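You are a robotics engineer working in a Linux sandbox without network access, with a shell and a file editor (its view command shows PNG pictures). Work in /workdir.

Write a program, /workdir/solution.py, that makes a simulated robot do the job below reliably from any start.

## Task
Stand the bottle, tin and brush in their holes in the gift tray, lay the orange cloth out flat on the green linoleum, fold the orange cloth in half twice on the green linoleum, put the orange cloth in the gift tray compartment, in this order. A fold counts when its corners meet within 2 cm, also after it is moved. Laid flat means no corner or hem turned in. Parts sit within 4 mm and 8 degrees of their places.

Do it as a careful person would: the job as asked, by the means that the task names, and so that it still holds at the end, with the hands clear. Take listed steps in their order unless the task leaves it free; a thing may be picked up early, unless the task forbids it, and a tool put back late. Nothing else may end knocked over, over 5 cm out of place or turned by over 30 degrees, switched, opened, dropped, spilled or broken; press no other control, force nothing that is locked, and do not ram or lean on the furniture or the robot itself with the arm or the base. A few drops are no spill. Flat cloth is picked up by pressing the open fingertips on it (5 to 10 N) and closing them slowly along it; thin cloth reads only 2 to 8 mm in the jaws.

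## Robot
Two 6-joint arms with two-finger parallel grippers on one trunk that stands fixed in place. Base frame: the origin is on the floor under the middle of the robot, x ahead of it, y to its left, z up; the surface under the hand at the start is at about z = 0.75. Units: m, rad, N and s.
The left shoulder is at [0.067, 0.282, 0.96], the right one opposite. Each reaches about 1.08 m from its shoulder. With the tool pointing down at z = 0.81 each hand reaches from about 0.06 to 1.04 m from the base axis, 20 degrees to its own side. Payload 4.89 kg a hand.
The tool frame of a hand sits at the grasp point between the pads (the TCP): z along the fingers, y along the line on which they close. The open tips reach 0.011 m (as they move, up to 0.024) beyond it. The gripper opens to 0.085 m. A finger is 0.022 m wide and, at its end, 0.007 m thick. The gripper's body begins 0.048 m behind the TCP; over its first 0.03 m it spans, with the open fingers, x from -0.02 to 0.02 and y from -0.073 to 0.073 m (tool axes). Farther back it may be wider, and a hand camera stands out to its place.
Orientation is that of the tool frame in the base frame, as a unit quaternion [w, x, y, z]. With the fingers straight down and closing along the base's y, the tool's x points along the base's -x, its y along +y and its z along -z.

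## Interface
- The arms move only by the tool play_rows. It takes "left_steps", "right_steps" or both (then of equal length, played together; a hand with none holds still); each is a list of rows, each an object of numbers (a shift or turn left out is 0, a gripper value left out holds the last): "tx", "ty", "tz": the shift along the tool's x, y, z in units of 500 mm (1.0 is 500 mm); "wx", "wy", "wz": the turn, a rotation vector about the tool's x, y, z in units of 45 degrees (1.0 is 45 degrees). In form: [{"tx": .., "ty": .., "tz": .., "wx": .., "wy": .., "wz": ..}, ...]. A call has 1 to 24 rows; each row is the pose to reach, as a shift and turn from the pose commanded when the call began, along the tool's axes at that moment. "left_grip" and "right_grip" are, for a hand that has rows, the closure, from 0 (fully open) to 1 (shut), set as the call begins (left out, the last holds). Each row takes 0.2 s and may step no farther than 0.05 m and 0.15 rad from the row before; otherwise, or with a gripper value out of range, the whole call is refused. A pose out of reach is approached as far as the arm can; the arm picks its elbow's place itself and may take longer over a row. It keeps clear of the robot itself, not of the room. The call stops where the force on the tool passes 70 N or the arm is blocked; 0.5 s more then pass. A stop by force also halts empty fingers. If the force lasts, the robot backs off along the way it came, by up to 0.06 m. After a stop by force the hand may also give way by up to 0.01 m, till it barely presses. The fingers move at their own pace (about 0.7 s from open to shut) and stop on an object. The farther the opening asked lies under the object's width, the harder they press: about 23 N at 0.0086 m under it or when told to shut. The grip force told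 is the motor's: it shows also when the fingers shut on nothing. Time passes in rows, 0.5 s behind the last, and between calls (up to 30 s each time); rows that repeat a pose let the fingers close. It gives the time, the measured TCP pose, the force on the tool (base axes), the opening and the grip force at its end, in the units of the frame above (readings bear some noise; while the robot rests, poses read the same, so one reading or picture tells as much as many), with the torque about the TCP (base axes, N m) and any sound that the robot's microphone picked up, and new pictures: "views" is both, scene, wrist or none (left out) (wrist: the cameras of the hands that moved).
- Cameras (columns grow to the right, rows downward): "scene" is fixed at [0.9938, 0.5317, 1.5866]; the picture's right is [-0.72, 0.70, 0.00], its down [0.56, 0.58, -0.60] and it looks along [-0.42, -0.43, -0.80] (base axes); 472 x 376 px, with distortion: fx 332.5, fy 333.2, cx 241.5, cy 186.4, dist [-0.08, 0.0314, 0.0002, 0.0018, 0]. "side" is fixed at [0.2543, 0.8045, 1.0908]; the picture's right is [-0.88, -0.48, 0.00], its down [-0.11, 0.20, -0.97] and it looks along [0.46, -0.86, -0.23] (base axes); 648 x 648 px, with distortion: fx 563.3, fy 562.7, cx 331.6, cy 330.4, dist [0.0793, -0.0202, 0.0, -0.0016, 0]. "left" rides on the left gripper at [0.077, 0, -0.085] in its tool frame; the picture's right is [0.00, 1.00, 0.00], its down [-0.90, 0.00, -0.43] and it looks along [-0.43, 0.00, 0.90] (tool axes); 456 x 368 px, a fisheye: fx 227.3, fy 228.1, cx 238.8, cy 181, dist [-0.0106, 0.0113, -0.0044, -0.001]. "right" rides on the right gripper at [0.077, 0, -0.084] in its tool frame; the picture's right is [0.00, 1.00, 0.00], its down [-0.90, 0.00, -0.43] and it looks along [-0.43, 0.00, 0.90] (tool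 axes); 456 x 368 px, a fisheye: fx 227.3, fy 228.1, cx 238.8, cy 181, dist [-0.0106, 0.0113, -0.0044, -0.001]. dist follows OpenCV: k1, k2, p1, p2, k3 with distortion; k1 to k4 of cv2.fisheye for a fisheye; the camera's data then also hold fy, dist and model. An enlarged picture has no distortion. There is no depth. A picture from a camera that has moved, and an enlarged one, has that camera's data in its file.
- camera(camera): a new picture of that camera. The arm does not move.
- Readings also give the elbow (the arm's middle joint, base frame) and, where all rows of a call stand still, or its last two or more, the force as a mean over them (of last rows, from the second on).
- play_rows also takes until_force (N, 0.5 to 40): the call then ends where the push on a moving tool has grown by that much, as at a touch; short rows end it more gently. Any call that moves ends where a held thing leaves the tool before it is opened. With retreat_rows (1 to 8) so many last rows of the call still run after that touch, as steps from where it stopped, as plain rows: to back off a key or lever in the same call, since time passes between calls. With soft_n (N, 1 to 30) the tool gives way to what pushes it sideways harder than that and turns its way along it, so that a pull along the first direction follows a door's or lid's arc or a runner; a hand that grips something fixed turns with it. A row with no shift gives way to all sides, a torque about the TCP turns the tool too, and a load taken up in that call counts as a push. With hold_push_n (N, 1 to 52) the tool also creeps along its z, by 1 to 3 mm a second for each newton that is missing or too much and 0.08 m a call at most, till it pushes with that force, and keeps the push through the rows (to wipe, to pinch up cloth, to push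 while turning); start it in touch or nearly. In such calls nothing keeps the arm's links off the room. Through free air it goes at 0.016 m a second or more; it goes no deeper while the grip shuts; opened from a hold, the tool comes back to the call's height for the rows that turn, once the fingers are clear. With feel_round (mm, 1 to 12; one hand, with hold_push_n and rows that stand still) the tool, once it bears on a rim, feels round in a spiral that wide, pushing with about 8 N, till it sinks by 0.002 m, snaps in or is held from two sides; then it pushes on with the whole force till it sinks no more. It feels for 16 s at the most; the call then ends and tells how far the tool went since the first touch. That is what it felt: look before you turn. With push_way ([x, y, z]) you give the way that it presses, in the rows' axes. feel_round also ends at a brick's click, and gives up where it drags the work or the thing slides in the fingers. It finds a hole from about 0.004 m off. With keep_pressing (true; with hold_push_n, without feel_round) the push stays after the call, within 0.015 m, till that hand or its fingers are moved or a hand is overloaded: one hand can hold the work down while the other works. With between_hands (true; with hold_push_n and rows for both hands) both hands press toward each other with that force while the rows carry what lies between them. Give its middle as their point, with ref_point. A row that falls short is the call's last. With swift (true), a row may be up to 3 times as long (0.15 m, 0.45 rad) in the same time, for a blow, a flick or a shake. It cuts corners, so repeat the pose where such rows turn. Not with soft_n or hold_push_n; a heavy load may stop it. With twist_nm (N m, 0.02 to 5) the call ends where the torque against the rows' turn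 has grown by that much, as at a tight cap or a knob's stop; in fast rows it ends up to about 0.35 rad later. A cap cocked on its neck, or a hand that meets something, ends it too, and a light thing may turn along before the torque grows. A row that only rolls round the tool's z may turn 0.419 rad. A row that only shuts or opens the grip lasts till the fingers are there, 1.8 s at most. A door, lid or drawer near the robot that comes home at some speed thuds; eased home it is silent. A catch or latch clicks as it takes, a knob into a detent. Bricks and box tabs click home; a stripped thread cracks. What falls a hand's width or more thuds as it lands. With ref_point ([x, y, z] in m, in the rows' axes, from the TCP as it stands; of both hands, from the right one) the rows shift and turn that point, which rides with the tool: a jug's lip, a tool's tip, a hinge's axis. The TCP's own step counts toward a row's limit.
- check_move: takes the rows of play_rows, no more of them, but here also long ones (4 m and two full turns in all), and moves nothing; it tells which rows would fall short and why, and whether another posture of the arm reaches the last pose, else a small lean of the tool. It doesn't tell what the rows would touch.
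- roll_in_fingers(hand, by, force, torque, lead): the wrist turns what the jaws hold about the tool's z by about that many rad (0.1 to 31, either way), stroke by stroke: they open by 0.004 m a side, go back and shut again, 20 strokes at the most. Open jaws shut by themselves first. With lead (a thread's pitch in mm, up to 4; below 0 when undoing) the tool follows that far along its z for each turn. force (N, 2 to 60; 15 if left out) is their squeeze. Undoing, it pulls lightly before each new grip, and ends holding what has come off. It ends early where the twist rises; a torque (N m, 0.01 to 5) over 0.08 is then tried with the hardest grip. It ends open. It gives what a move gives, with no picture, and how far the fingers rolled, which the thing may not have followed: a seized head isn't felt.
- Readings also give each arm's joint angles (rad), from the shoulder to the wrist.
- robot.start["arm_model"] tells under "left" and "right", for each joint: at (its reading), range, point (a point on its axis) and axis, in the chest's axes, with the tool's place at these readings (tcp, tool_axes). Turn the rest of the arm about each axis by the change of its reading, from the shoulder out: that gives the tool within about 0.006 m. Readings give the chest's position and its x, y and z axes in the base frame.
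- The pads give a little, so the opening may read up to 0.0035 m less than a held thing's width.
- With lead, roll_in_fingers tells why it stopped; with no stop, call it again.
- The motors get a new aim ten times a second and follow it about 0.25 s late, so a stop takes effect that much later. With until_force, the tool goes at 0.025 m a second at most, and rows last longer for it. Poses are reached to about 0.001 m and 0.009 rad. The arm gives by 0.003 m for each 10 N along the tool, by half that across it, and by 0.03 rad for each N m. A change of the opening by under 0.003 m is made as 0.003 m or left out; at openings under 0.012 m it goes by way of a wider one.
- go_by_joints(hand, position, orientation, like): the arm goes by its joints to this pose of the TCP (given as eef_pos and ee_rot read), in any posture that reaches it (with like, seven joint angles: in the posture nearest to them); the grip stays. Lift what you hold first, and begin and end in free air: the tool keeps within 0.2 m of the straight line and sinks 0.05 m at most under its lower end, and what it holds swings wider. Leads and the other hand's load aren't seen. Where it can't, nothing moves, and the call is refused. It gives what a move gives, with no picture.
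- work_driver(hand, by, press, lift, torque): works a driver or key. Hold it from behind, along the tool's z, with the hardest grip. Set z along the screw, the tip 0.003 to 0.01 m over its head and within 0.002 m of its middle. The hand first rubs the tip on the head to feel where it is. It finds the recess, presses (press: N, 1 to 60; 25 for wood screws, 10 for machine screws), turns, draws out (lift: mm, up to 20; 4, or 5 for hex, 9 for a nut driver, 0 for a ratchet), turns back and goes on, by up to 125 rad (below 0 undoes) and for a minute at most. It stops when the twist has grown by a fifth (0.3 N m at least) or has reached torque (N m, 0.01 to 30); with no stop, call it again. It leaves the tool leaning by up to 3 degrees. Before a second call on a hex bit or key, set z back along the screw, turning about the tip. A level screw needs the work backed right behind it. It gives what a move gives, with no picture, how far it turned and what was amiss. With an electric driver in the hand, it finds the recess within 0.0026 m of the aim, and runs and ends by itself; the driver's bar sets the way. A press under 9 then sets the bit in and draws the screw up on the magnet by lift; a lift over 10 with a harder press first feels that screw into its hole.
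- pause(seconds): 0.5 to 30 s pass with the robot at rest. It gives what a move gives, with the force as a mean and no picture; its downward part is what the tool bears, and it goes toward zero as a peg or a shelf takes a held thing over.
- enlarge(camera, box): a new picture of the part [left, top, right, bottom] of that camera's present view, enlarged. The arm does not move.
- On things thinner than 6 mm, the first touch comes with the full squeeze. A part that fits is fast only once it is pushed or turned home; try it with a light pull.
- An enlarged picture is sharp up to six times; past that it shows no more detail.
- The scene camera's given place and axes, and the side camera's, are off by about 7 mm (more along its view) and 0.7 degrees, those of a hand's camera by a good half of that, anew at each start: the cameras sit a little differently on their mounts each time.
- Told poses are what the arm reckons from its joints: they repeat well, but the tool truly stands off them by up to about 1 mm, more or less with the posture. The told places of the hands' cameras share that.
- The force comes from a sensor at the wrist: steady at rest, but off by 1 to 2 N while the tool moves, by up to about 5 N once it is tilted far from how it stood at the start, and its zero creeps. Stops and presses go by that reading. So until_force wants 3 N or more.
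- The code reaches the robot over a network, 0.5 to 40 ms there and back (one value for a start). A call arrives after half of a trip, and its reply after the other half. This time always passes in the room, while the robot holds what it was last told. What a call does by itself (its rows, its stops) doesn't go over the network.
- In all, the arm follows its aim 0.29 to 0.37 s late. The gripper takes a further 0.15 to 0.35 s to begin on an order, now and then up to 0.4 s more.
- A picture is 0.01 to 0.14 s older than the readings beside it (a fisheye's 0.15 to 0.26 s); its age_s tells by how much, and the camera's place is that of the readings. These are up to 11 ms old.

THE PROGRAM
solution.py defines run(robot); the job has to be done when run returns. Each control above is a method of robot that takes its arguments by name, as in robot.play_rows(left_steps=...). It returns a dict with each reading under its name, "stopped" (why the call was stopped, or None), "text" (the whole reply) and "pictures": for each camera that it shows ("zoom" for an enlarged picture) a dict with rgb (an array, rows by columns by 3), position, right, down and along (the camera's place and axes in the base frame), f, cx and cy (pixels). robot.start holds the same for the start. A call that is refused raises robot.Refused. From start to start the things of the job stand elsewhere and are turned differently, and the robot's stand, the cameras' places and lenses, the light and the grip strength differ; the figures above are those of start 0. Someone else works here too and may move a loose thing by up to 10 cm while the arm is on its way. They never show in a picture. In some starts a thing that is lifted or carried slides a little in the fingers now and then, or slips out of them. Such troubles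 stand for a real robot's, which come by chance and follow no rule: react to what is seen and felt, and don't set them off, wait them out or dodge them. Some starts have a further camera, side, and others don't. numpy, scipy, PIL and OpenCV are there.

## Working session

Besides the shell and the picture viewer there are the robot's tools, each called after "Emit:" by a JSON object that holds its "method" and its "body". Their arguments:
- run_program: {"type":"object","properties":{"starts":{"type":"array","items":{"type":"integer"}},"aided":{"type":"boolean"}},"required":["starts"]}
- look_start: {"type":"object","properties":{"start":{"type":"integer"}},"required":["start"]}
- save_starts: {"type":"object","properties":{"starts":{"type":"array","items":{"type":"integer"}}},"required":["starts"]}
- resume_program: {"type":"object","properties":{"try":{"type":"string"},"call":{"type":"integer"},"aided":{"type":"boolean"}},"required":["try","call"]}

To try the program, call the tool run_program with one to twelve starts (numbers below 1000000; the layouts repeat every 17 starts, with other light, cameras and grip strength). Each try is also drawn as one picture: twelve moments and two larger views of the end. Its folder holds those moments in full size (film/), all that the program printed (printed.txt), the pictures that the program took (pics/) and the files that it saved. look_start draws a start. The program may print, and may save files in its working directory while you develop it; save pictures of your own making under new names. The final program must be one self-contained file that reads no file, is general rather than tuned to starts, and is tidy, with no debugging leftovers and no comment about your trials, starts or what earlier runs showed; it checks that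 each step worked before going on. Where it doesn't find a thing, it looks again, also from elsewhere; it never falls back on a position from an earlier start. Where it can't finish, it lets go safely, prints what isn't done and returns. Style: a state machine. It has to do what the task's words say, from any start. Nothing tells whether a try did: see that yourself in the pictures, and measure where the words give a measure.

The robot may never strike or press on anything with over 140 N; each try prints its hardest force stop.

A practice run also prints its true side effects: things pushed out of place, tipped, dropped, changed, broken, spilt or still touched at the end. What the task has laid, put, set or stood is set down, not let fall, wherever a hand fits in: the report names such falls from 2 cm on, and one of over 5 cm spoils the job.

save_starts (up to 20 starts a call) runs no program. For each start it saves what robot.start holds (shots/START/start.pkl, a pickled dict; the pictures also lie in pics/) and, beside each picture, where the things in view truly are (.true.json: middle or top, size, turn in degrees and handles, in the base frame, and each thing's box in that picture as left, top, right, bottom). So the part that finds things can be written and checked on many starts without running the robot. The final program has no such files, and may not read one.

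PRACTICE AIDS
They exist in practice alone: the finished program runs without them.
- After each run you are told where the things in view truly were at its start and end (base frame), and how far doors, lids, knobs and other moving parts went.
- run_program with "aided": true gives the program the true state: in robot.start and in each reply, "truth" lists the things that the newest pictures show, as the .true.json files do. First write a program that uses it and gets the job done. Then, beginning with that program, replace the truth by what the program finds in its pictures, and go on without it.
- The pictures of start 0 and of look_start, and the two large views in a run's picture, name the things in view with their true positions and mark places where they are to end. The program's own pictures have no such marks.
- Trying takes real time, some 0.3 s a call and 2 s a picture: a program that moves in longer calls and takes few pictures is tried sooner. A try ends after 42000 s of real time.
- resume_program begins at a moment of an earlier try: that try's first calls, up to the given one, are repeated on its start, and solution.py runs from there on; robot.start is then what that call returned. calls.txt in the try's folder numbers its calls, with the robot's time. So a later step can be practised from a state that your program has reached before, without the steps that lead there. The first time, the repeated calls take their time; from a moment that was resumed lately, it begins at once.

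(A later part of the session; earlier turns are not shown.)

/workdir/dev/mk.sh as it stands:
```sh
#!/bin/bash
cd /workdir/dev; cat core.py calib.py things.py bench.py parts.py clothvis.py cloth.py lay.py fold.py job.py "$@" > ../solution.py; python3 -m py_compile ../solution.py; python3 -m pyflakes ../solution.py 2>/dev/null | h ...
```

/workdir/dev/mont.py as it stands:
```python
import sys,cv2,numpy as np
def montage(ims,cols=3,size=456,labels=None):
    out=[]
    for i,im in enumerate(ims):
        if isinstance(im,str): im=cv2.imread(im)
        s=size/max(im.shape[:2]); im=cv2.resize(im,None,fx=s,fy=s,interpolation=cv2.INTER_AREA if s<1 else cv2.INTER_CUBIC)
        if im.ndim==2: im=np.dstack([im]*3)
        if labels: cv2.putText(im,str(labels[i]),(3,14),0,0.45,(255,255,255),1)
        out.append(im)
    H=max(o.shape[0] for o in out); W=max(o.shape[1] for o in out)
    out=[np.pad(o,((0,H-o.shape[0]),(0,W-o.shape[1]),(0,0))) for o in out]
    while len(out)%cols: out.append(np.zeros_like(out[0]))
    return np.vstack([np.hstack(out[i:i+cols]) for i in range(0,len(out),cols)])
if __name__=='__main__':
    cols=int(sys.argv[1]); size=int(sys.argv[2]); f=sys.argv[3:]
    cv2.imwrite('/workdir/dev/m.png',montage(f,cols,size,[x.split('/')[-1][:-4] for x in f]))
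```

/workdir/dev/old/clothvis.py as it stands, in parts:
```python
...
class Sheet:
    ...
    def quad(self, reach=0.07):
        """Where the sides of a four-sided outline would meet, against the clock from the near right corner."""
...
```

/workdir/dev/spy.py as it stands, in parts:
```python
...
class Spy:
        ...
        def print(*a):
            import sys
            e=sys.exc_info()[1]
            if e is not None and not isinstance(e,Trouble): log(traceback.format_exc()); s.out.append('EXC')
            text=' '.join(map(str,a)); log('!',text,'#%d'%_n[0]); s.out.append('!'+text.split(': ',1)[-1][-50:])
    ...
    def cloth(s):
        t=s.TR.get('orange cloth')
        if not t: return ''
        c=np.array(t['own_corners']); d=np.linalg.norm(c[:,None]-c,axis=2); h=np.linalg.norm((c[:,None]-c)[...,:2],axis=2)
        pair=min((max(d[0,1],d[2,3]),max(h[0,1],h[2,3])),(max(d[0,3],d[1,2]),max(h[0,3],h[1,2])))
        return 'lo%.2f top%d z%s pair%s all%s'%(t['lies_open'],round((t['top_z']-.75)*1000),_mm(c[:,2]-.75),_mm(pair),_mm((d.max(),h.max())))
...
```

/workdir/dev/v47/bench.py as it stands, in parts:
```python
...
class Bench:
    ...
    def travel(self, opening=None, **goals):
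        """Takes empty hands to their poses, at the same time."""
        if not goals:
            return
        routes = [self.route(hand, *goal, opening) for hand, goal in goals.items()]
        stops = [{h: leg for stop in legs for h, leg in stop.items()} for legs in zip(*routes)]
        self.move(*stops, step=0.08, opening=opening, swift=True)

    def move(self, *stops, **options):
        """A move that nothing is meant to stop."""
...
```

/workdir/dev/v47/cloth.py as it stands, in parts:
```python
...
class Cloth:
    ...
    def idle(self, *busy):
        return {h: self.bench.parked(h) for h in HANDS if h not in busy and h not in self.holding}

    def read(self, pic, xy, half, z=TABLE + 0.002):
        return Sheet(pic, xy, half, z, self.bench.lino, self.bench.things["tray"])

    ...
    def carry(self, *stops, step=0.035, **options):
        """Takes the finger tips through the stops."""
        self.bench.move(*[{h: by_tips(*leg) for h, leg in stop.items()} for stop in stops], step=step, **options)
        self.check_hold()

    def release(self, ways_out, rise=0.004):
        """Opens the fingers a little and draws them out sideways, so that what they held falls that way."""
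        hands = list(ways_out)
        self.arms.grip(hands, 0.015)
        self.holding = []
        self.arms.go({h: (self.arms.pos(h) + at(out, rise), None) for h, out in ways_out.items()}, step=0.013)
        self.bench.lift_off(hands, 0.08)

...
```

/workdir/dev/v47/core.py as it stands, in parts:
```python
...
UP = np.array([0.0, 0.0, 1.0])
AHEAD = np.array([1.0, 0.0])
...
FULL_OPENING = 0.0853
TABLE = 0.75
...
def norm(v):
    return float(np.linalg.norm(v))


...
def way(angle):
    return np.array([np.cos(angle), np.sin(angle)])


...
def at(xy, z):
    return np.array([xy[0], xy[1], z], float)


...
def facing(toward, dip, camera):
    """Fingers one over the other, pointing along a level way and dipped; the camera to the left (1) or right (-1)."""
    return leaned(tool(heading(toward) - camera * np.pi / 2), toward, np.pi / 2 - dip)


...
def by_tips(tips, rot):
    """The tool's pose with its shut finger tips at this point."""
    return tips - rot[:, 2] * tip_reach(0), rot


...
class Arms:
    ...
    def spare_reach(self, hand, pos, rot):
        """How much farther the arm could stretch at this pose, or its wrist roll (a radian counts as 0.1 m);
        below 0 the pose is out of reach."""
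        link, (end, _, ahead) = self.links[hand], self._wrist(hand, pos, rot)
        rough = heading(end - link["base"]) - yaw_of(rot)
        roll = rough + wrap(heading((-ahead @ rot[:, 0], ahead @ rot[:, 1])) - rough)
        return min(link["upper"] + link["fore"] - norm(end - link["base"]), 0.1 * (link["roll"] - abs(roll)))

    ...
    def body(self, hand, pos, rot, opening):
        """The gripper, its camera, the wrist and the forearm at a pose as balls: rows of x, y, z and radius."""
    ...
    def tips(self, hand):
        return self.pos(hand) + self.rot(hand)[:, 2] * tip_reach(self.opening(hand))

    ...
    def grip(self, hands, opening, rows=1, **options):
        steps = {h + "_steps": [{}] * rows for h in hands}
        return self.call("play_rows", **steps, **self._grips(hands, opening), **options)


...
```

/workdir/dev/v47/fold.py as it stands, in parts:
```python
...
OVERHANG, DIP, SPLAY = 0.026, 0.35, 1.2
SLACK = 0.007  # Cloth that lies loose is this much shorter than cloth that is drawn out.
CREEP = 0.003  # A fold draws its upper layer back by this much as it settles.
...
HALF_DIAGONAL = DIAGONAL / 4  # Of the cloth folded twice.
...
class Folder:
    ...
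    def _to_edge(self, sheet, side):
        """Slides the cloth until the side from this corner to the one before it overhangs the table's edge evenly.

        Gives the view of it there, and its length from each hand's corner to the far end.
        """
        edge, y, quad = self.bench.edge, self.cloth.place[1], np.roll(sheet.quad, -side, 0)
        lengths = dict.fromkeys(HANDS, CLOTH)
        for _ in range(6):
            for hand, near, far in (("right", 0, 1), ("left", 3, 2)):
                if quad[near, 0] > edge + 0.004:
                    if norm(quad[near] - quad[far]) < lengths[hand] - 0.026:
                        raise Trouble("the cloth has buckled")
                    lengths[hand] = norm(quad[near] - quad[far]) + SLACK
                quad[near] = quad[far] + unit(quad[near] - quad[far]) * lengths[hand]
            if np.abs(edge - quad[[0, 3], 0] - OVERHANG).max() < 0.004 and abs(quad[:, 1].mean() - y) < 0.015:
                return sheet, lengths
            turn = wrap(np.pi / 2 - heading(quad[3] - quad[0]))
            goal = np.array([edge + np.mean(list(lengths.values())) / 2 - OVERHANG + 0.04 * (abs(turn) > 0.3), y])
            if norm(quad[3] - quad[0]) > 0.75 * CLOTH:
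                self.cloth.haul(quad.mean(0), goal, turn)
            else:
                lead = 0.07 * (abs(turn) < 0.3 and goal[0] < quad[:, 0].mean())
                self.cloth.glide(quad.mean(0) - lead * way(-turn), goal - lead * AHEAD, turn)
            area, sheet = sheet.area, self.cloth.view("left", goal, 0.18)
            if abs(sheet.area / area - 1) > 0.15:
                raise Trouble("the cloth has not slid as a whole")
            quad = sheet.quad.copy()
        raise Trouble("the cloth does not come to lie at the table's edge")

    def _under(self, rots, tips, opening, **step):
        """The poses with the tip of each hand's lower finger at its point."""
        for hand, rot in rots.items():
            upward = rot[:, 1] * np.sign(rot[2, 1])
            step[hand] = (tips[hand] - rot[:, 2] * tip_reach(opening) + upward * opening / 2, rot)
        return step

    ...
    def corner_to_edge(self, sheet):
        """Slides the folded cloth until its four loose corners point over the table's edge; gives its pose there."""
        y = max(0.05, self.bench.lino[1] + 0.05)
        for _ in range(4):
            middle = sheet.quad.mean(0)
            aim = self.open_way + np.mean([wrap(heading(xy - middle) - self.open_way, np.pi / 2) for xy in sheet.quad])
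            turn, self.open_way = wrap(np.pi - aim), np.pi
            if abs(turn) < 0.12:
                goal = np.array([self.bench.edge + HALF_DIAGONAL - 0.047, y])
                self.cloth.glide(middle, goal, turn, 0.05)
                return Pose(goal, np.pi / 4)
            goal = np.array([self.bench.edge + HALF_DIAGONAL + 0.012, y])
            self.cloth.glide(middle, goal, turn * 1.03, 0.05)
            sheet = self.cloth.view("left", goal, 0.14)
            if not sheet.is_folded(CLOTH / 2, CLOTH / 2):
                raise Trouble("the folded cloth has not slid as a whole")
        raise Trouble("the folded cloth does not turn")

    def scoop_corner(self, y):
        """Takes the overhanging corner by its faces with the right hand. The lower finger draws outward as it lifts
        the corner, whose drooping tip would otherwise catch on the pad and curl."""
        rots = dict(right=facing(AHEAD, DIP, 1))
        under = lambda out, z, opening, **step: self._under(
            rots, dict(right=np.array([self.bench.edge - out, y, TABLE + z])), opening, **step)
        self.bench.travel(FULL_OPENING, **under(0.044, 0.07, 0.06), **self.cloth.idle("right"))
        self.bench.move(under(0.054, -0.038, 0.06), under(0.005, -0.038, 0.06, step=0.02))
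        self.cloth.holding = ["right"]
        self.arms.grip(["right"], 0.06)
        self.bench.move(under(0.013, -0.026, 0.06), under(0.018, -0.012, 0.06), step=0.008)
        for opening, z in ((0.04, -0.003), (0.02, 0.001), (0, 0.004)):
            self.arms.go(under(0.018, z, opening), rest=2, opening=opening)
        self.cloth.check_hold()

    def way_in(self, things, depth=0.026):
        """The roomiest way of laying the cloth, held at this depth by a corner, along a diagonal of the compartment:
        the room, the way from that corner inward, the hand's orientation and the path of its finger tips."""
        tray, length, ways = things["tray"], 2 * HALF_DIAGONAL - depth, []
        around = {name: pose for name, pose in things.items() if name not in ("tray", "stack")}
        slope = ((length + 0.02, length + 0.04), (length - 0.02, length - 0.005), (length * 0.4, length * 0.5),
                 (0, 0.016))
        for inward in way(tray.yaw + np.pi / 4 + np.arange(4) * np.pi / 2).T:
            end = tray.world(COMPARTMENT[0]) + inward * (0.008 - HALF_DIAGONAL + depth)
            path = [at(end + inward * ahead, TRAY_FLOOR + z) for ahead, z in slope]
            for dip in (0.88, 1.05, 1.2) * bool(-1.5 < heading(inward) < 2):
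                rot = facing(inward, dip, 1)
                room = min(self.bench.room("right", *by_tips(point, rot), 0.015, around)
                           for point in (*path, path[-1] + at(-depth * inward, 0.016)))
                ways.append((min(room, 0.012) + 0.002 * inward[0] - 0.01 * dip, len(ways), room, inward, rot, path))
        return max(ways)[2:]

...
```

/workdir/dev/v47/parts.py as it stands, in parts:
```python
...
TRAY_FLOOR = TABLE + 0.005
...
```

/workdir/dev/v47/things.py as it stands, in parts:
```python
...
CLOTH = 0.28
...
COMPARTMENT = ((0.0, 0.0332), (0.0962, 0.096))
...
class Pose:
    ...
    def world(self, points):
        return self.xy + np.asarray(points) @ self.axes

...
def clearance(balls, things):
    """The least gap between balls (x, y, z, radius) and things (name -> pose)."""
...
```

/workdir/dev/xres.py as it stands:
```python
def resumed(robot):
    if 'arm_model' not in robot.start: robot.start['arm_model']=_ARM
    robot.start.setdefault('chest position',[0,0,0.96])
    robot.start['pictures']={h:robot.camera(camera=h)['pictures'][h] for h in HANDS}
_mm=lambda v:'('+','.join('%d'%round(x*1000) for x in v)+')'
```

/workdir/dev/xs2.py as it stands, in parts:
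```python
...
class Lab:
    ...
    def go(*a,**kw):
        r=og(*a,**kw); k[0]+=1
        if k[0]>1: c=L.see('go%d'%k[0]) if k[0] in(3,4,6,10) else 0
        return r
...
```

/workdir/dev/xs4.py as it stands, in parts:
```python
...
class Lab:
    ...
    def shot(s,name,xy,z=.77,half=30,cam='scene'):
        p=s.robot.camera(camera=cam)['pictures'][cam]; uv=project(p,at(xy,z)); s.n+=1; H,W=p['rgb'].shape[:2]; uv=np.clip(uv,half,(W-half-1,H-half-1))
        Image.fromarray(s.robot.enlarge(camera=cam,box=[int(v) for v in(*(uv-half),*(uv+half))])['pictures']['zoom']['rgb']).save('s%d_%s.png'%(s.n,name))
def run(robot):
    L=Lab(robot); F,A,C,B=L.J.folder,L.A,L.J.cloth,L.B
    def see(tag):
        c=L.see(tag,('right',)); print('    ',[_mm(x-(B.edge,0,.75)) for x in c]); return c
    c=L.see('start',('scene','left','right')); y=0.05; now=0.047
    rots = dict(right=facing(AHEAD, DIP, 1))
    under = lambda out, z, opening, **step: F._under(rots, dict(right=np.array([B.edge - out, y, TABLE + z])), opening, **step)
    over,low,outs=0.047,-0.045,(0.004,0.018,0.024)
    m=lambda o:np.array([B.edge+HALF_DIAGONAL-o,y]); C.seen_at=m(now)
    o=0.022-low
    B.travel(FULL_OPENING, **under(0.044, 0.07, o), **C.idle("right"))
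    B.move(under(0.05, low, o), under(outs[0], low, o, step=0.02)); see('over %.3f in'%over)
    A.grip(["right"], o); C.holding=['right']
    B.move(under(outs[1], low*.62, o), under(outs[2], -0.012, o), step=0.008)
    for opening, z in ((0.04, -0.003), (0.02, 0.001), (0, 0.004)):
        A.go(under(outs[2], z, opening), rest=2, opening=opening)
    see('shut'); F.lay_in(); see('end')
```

Emit:
{"method": "resume_program", "body": {"try": "047_start135", "call": 303, "aided": true}}

```text
start 135: the program ran to its end; ended at 520 s after 24 calls; force stops 0; side effects: none; picture: runs/055_start135/film.png
truly, at the start (base frame, m): oak gift tray middle [0.876, -0.303, 0.765], turned -119.0 degrees; oil bottle middle [0.71, -0.539, 0.794], turned 59.0 degrees; beeswax tin middle [0.632, -0.383, 0.765], turned 108.0 degrees; wax brush middle [0.623, -0.468, 0.77], turned -114.0 degrees; orange cloth middle [0.72, 0.198, 0.765], its own corners [[0.634, 0.138, 0.751], [0.703, 0.182, 0.751], [0.788, 0.298, 0.751], [0.792, 0.135, 0.751]], 25% lying open; green linoleum top [0.74, -0.08, 0.75], turned -90.0 degrees; gift tray compartment top [0.905, -0.319, 0.755], turned -119.0 degrees; walnut finial middle [0.72, -0.68, 0.993], turned -90.0 degrees; chair spindle middle [0.72, -0.71, 0.904], turned -90.0 degrees; crest rail middle [0.72, -0.74, 0.968], turned -90.0 degrees; chair spindle middle [0.72, -0.74, 0.904], turned -90.0 degrees; doll chair middle [0.67, -0.74, 0.871], turned -90.0 degrees; chair spindle middle [0.72, -0.77, 0.904], turned -90.0 degrees; walnut finial middle [0.72, -0.8, 0.993], turned -90.0 degrees
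truly, at the end (base frame, m): oak gift tray middle [0.884, -0.306, 0.765], turned -120.0 degrees; oil bottle middle [0.833, -0.196, 0.802], turned 58.0 degrees; beeswax tin middle [0.801, -0.249, 0.783], turned 90.0 degrees; wax brush middle [0.765, -0.312, 0.782], turned -120.0 degrees; orange cloth middle [0.911, -0.325, 0.759], its own corners [[0.937, -0.407, 0.769], [0.947, -0.414, 0.756], [0.945, -0.413, 0.764], [0.937, -0.409, 0.762]], 27% lying open; green linoleum top [0.74, -0.08, 0.75], turned -90.0 degrees; gift tray compartment top [0.913, -0.323, 0.755], turned -120.0 degrees; scrap tray middle [0.91, -0.57, 0.765], turned -90.0 degrees; walnut finial middle [0.72, -0.68, 0.993], turned -90.0 degrees; chair spindle middle [0.72, -0.71, 0.904], turned -90.0 degrees; chair spindle middle [0.72, -0.74, 0.904], turned -90.0 degrees; crest rail middle [0.72, -0.74, 0.968], turned -90.0 degrees; chair spindle middle [0.72, -0.77, 0.904], turned -90.0 degrees; doll chair middle [0.67, -0.74, 0.871], turned -90.0 degrees; walnut finial middle [0.72, -0.8, 0.993], turned -90.0 degrees
start z (-6,-36,-18,-16) all (37,21) w85.3
over 0.047 in z (-6,-36,-18,-16) all (37,21) w85.3 (-1,-9,-43) (-4,-30,-13) (-4,-19,-35) (3,-16,-31)
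     ['(-43,49,-6)', '(-22,46,-36)', '(-39,46,-18)', '(-34,53,-16)']
shut z (13,8,11,11) all (8,8) w4.0 (-1,1,-22) (-4,-2,-15) (-5,-1,-21) (2,1,-17)
     ['(-44,49,13)', '(-39,46,8)', '(-44,45,11)', '(-40,52,11)']
end z (19,6,14,12) all (18,12) w15.2
     ['(406,-407,19)', '(416,-414,6)', '(414,-413,14)', '(406,-409,12)']
```

```bash
cd /workdir/dev; ./mk.sh; md5sum ../solution.py
```

```text
0088af86c29f501d7a78bb35a03d9e40  ../solution.py
```

```bash
cd /workdir/dev; python3 - <<'EOF'
s=open('xs2.py').read()
head=s[:s.index('def run(robot):')]
open('xs4.py','w').write(head+'''def run(robot):
    L=Lab(robot); F,A,C,B=L.J.folder,L.A,L.J.cloth,L.B
    def see(tag):
        c=L.see(tag,('right',)); print('    ',[_mm(x-(B.edge,0,.75)) for x in c]); return c
    c=L.see('start',('scene','left','right')); y=0.05
    rots = dict(right=facing(AHEAD, DIP, 1))
    under = lambda out, z, opening, **step: F._under(rots, dict(right=np.array([B.edge - out, y, TABLE + z])), opening, **step)
    low,outs=-0.045,(0.004,0.017,0.022)
    o=0.022-low
    B.travel(FULL_OPENING, **under(0.044, 0.07, o), **C.idle("right"))
    B.move(under(0.05, low, o), under(outs[0], low, o, step=0.02))
    A.grip(["right"], o); C.holding=['right']
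    B.move(under(outs[1], low*.62, o), under(outs[2], -0.012, o), step=0.008)
    for opening, z in ((0.04, -0.003), (0.02, 0.001), (0, 0.004)):
        A.go(under(outs[2], z, opening), rest=2, opening=opening)
    see('shut')
    depth=0.023; tray=B.things['tray']; length=2*HALF_DIAGONAL-depth; around={n:p for n,p in B.things.items() if n!='tray'}
    slope = ((length + 0.035, length + 0.04), (length - 0.005, length - 0.005), (length * 0.4+.015, length * 0.5),(0.016, 0.013),(0,0.011))
    _, inward, rot, _p = F.way_in(B.things)
    for w in way(tray.yaw + np.pi / 4 + np.arange(4) * np.pi / 2).T:
        e=tray.world(COMPARTMENT[0]) + w * (0.008 - HALF_DIAGONAL + depth)
        for dip in(.7,.88,1.05,1.2):
            r=facing(w,dip,1); q=by_tips(at(e,TRAY_FLOOR+.016),r); print(w.round(2),dip,'reach %.3f'%A.spare_reach('right',*q),{n:round(clearance(A.body('right',*q,.015),{n:p}),3) for n,p in B.things.items()})
    end = tray.world(COMPARTMENT[0]) + inward * (0.002 - HALF_DIAGONAL + depth)
    path = [at(end + inward * ahead, TRAY_FLOOR + z) for ahead, z in slope]
    start, level = A.tips("right"), facing(AHEAD, 0.88, 1)
    legs = ((start + UP * 0.02, A.rot("right")), (start + (0.05, 0, 0.11), level),(at(start + (0.12, 0, 0), path[0][2]), level), (path[0], rot))
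    C.carry(*[dict(right=leg) for leg in legs], step=0.03, rest=3)
    C.carry(*[dict(right=(point, rot)) for point in path[1:-1]], step=0.025); see('laid')
    C.carry(dict(right=(path[-1], rot)), step=0.008); c=see('pulled'); L.shot('pulled',c.mean(0)[:2]+inward*.06,.76,28)
    C.release(dict(right=-0.026 * inward), 0.016); c=see('end'); L.shot('end',c.mean(0)[:2]+inward*.06,.76,28)
''')
EOF
./mk.sh xres.py xarm.py xs4.py
```

```text
(no output)
```

Emit:
{"method": "resume_program", "body": {"try": "047_start135", "call": 303, "aided": true}}

```text
start 135: the program ran to its end; ended at 521 s after 30 calls; force stops 0; side effects: none; picture: runs/056_start135/film.png
truly, at the start (base frame, m): oak gift tray middle [0.876, -0.303, 0.765], turned -119.0 degrees; oil bottle middle [0.71, -0.539, 0.794], turned 59.0 degrees; beeswax tin middle [0.632, -0.383, 0.765], turned 108.0 degrees; wax brush middle [0.623, -0.468, 0.77], turned -114.0 degrees; orange cloth middle [0.72, 0.198, 0.765], its own corners [[0.634, 0.138, 0.751], [0.703, 0.182, 0.751], [0.788, 0.298, 0.751], [0.792, 0.135, 0.751]], 25% lying open; green linoleum top [0.74, -0.08, 0.75], turned -90.0 degrees; gift tray compartment top [0.905, -0.319, 0.755], turned -119.0 degrees; walnut finial middle [0.72, -0.68, 0.993], turned -90.0 degrees; chair spindle middle [0.72, -0.71, 0.904], turned -90.0 degrees; crest rail middle [0.72, -0.74, 0.968], turned -90.0 degrees; chair spindle middle [0.72, -0.74, 0.904], turned -90.0 degrees; doll chair middle [0.67, -0.74, 0.871], turned -90.0 degrees; chair spindle middle [0.72, -0.77, 0.904], turned -90.0 degrees; walnut finial middle [0.72, -0.8, 0.993], turned -90.0 degrees
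truly, at the end (base frame, m): oak gift tray middle [0.884, -0.306, 0.765], turned -120.0 degrees; oil bottle middle [0.833, -0.196, 0.802], turned 58.0 degrees; beeswax tin middle [0.801, -0.249, 0.783], turned 90.0 degrees; wax brush middle [0.765, -0.312, 0.782], turned -120.0 degrees; orange cloth middle [0.912, -0.336, 0.76], its own corners [[0.94, -0.418, 0.77], [0.949, -0.421, 0.756], [0.947, -0.422, 0.766], [0.938, -0.42, 0.763]], 26% lying open; green linoleum top [0.74, -0.08, 0.75], turned -90.0 degrees; gift tray compartment top [0.913, -0.323, 0.755], turned -120.0 degrees; scrap tray middle [0.91, -0.57, 0.765], turned -90.0 degrees; walnut finial middle [0.72, -0.68, 0.993], turned -90.0 degrees; chair spindle middle [0.72, -0.71, 0.904], turned -90.0 degrees; chair spindle middle [0.72, -0.74, 0.904], turned -90.0 degrees; crest rail middle [0.72, -0.74, 0.968], turned -90.0 degrees; chair spindle middle [0.72, -0.77, 0.904], turned -90.0 degrees; doll chair middle [0.67, -0.74, 0.871], turned -90.0 degrees; walnut finial middle [0.72, -0.8, 0.993], turned -90.0 degrees
start z (-6,-36,-18,-16) all (37,21) w85.3
shut z (14,8,11,11) all (10,8) w4.0 (0,2,-24) (-4,-2,-15) (-4,-1,-23) (3,0,-19)
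     ['(-44,50,14)', '(-37,46,8)', '(-44,46,11)', '(-40,53,11)']
[ 0.26 -0.97] 0.7 reach -0.013 {'tray': -0.02, 'bottle': -0.007, 'tin': 0.046, 'brush': 0.095, 'chair': 0.363}
[ 0.26 -0.97] 0.88 reach -0.007 {'tray': -0.018, 'bottle': -0.006, 'tin': 0.046, 'brush': 0.093, 'chair': 0.341}
[ 0.26 -0.97] 1.05 reach -0.003 {'tray': -0.016, 'bottle': 0.003, 'tin': 0.046, 'brush': 0.092, 'chair': 0.314}
[ 0.26 -0.97] 1.2 reach 0.001 {'tray': -0.014, 'bottle': 0.007, 'tin': 0.046, 'brush': 0.092, 'chair': 0.284}
[0.97 0.26] 0.7 reach 0.176 {'tray': -0.02, 'bottle': 0.089, 'tin': 0.042, 'brush': -0.001, 'chair': 0.087}
[0.97 0.26] 0.88 reach 0.180 {'tray': -0.018, 'bottle': 0.079, 'tin': 0.046, 'brush': 0.0, 'chair': 0.104}
[0.97 0.26] 1.05 reach 0.181 {'tray': -0.016, 'bottle': 0.071, 'tin': 0.051, 'brush': 0.003, 'chair': 0.124}
[0.97 0.26] 1.2 reach 0.182 {'tray': -0.014, 'bottle': 0.062, 'tin': 0.057, 'brush': 0.014, 'chair': 0.115}
[-0.26  0.97] 0.7 reach -0.028 {'tray': -0.02, 'bottle': 0.187, 'tin': 0.152, 'brush': 0.153, 'chair': -0.027}
[-0.26  0.97] 0.88 reach -0.007 {'tray': -0.018, 'bottle': 0.185, 'tin': 0.15, 'brush': 0.152, 'chair': -0.005}
[-0.26  0.97] 1.05 reach 0.010 {'tray': -0.016, 'bottle': 0.181, 'tin': 0.148, 'brush': 0.147, 'chair': 0.026}
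[-0.26  0.97] 1.2 reach 0.024 {'tray': -0.014, 'bottle': 0.166, 'tin': 0.141, 'brush': 0.141, 'chair': 0.054}
[-0.97 -0.26] 0.7 reach -0.239 {'tray': -0.02, 'bottle': 0.15, 'tin': 0.147, 'brush': 0.174, 'chair': 0.237}
[-0.97 -0.26] 0.88 reach -0.194 {'tray': -0.018, 'bottle': 0.148, 'tin': 0.146, 'brush': 0.173, 'chair': 0.218}
[-0.97 -0.26] 1.05 reach -0.148 {'tray': -0.016, 'bottle': 0.142, 'tin': 0.143, 'brush': 0.171, 'chair': 0.206}
[-0.97 -0.26] 1.2 reach -0.107 {'tray': -0.014, 'bottle': 0.133, 'tin': 0.136, 'brush': 0.162, 'chair': 0.2}
laid z (39,32,39,36) all (10,8) w4.0 (1,2,-22) (-6,-1,-16) (-6,0,-23) (1,1,-20)
     ['(397,-384,39)', '(404,-382,32)', '(405,-384,39)', '(397,-384,36)']
pulled z (38,31,38,35) all (10,8) w4.0 (1,2,-22) (-6,-1,-16) (-6,0,-23) (1,1,-19)
     ['(401,-400,38)', '(408,-399,31)', '(409,-400,38)', '(401,-400,35)']
end z (20,6,16,13) all (17,11) w15.2
     ['(409,-418,20)', '(418,-421,6)', '(416,-422,16)', '(407,-420,13)']
```

```bash
cd /workdir/dev; ./mk.sh; md5sum ../solution.py; python3 mont.py 2 600 ../runs/056_start135/s*.png
```

```text
0088af86c29f501d7a78bb35a03d9e40  ../solution.py
```

```bash
cd /workdir/dev; python3 - <<'EOF'
s=open('fold.py').read()
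def sub(a,b):
    global s
    assert s.count(a)==1,a
    s=s.replace(a,b)
sub("SLACK = 0.007  # Cloth that lies loose is this much shorter than cloth that is drawn out.",
    "GIVE = 0.004  # Drawn out, the cloth loses half of what its creases take up and stretches by this much.")
sub("lengths[hand] = norm(quad[near] - quad[far]) + SLACK","lengths[hand] = (norm(quad[near] - quad[far]) + CLOTH) / 2 + GIVE")
sub("self.bench.edge + HALF_DIAGONAL - 0.047, y","self.bench.edge + HALF_DIAGONAL - 0.046, y")
sub("""        self.bench.move(under(0.054, -0.038, 0.06), under(0.005, -0.038, 0.06, step=0.02))
        self.cloth.holding = ["right"]
        self.arms.grip(["right"], 0.06)
        self.bench.move(under(0.013, -0.026, 0.06), under(0.018, -0.012, 0.06), step=0.008)
        for opening, z in ((0.04, -0.003), (0.02, 0.001), (0, 0.004)):
            self.arms.go(under(0.018, z, opening), rest=2, opening=opening)
""","""        self.bench.move(under(0.05, -0.044, 0.066), under(0.005, -0.044, 0.066, step=0.02))
        self.cloth.holding = ["right"]
        self.arms.grip(["right"], 0.066)
        self.bench.move(under(0.016, -0.028, 0.066), under(0.021, -0.012, 0.066), step=0.008)
        for opening, z in ((0.04, -0.003), (0.02, 0.001), (0, 0.004)):
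            self.arms.go(under(0.021, z, opening), rest=2, opening=opening)
""")
sub("**under(0.044, 0.07, 0.06)","**under(0.044, 0.07, 0.066)")
sub("def way_in(self, things, depth=0.026)","def way_in(self, things, depth=0.024)")
open('fold.py','w').write(s)
EOF
./mk.sh; diff ../solution.py v47/solution.py; awk 'length>120' ../solution.py | wc -l; mkdir -p v57; cp core.py calib.py things.py bench.py parts.py clothvis.py cloth.py lay.py fold.py job.py ../solution.py v57/; md5sum ../solution.py
```

```text
1830c1830
< GIVE = 0.004  # Drawn out, the cloth loses half of what its creases take up and stretches by this much.
---
> SLACK = 0.007  # Cloth that lies loose is this much shorter than cloth that is drawn out.
1886c1886
<                     lengths[hand] = (norm(quad[near] - quad[far]) + CLOTH) / 2 + GIVE
---
>                     lengths[hand] = norm(quad[near] - quad[far]) + SLACK
1974c1974
<                 goal = np.array([self.bench.edge + HALF_DIAGONAL - 0.046, y])
---
>                 goal = np.array([self.bench.edge + HALF_DIAGONAL - 0.047, y])
1990,1991c1990,1991
<         self.bench.travel(FULL_OPENING, **under(0.044, 0.07, 0.066), **self.cloth.idle("right"))
<         self.bench.move(under(0.05, -0.044, 0.066), under(0.005, -0.044, 0.066, step=0.02))
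---
>         self.bench.travel(FULL_OPENING, **under(0.044, 0.07, 0.06), **self.cloth.idle("right"))
>         self.bench.move(under(0.054, -0.038, 0.06), under(0.005, -0.038, 0.06, step=0.02))
1993,1994c1993,1994
<         self.arms.grip(["right"], 0.066)
<         self.bench.move(under(0.016, -0.028, 0.066), under(0.021, -0.012, 0.066), step=0.008)
---
>         self.arms.grip(["right"], 0.06)
>         self.bench.move(under(0.013, -0.026, 0.06), under(0.018, -0.012, 0.06), step=0.008)
1996c1996
<             self.arms.go(under(0.021, z, opening), rest=2, opening=opening)
---
>             self.arms.go(under(0.018, z, opening), rest=2, opening=opening)
1999c1999
<     def way_in(self, things, depth=0.024):
---
>     def way_in(self, things, depth=0.026):
0
146371617bbbd276059f3a4008e0967f  ../solution.py
```

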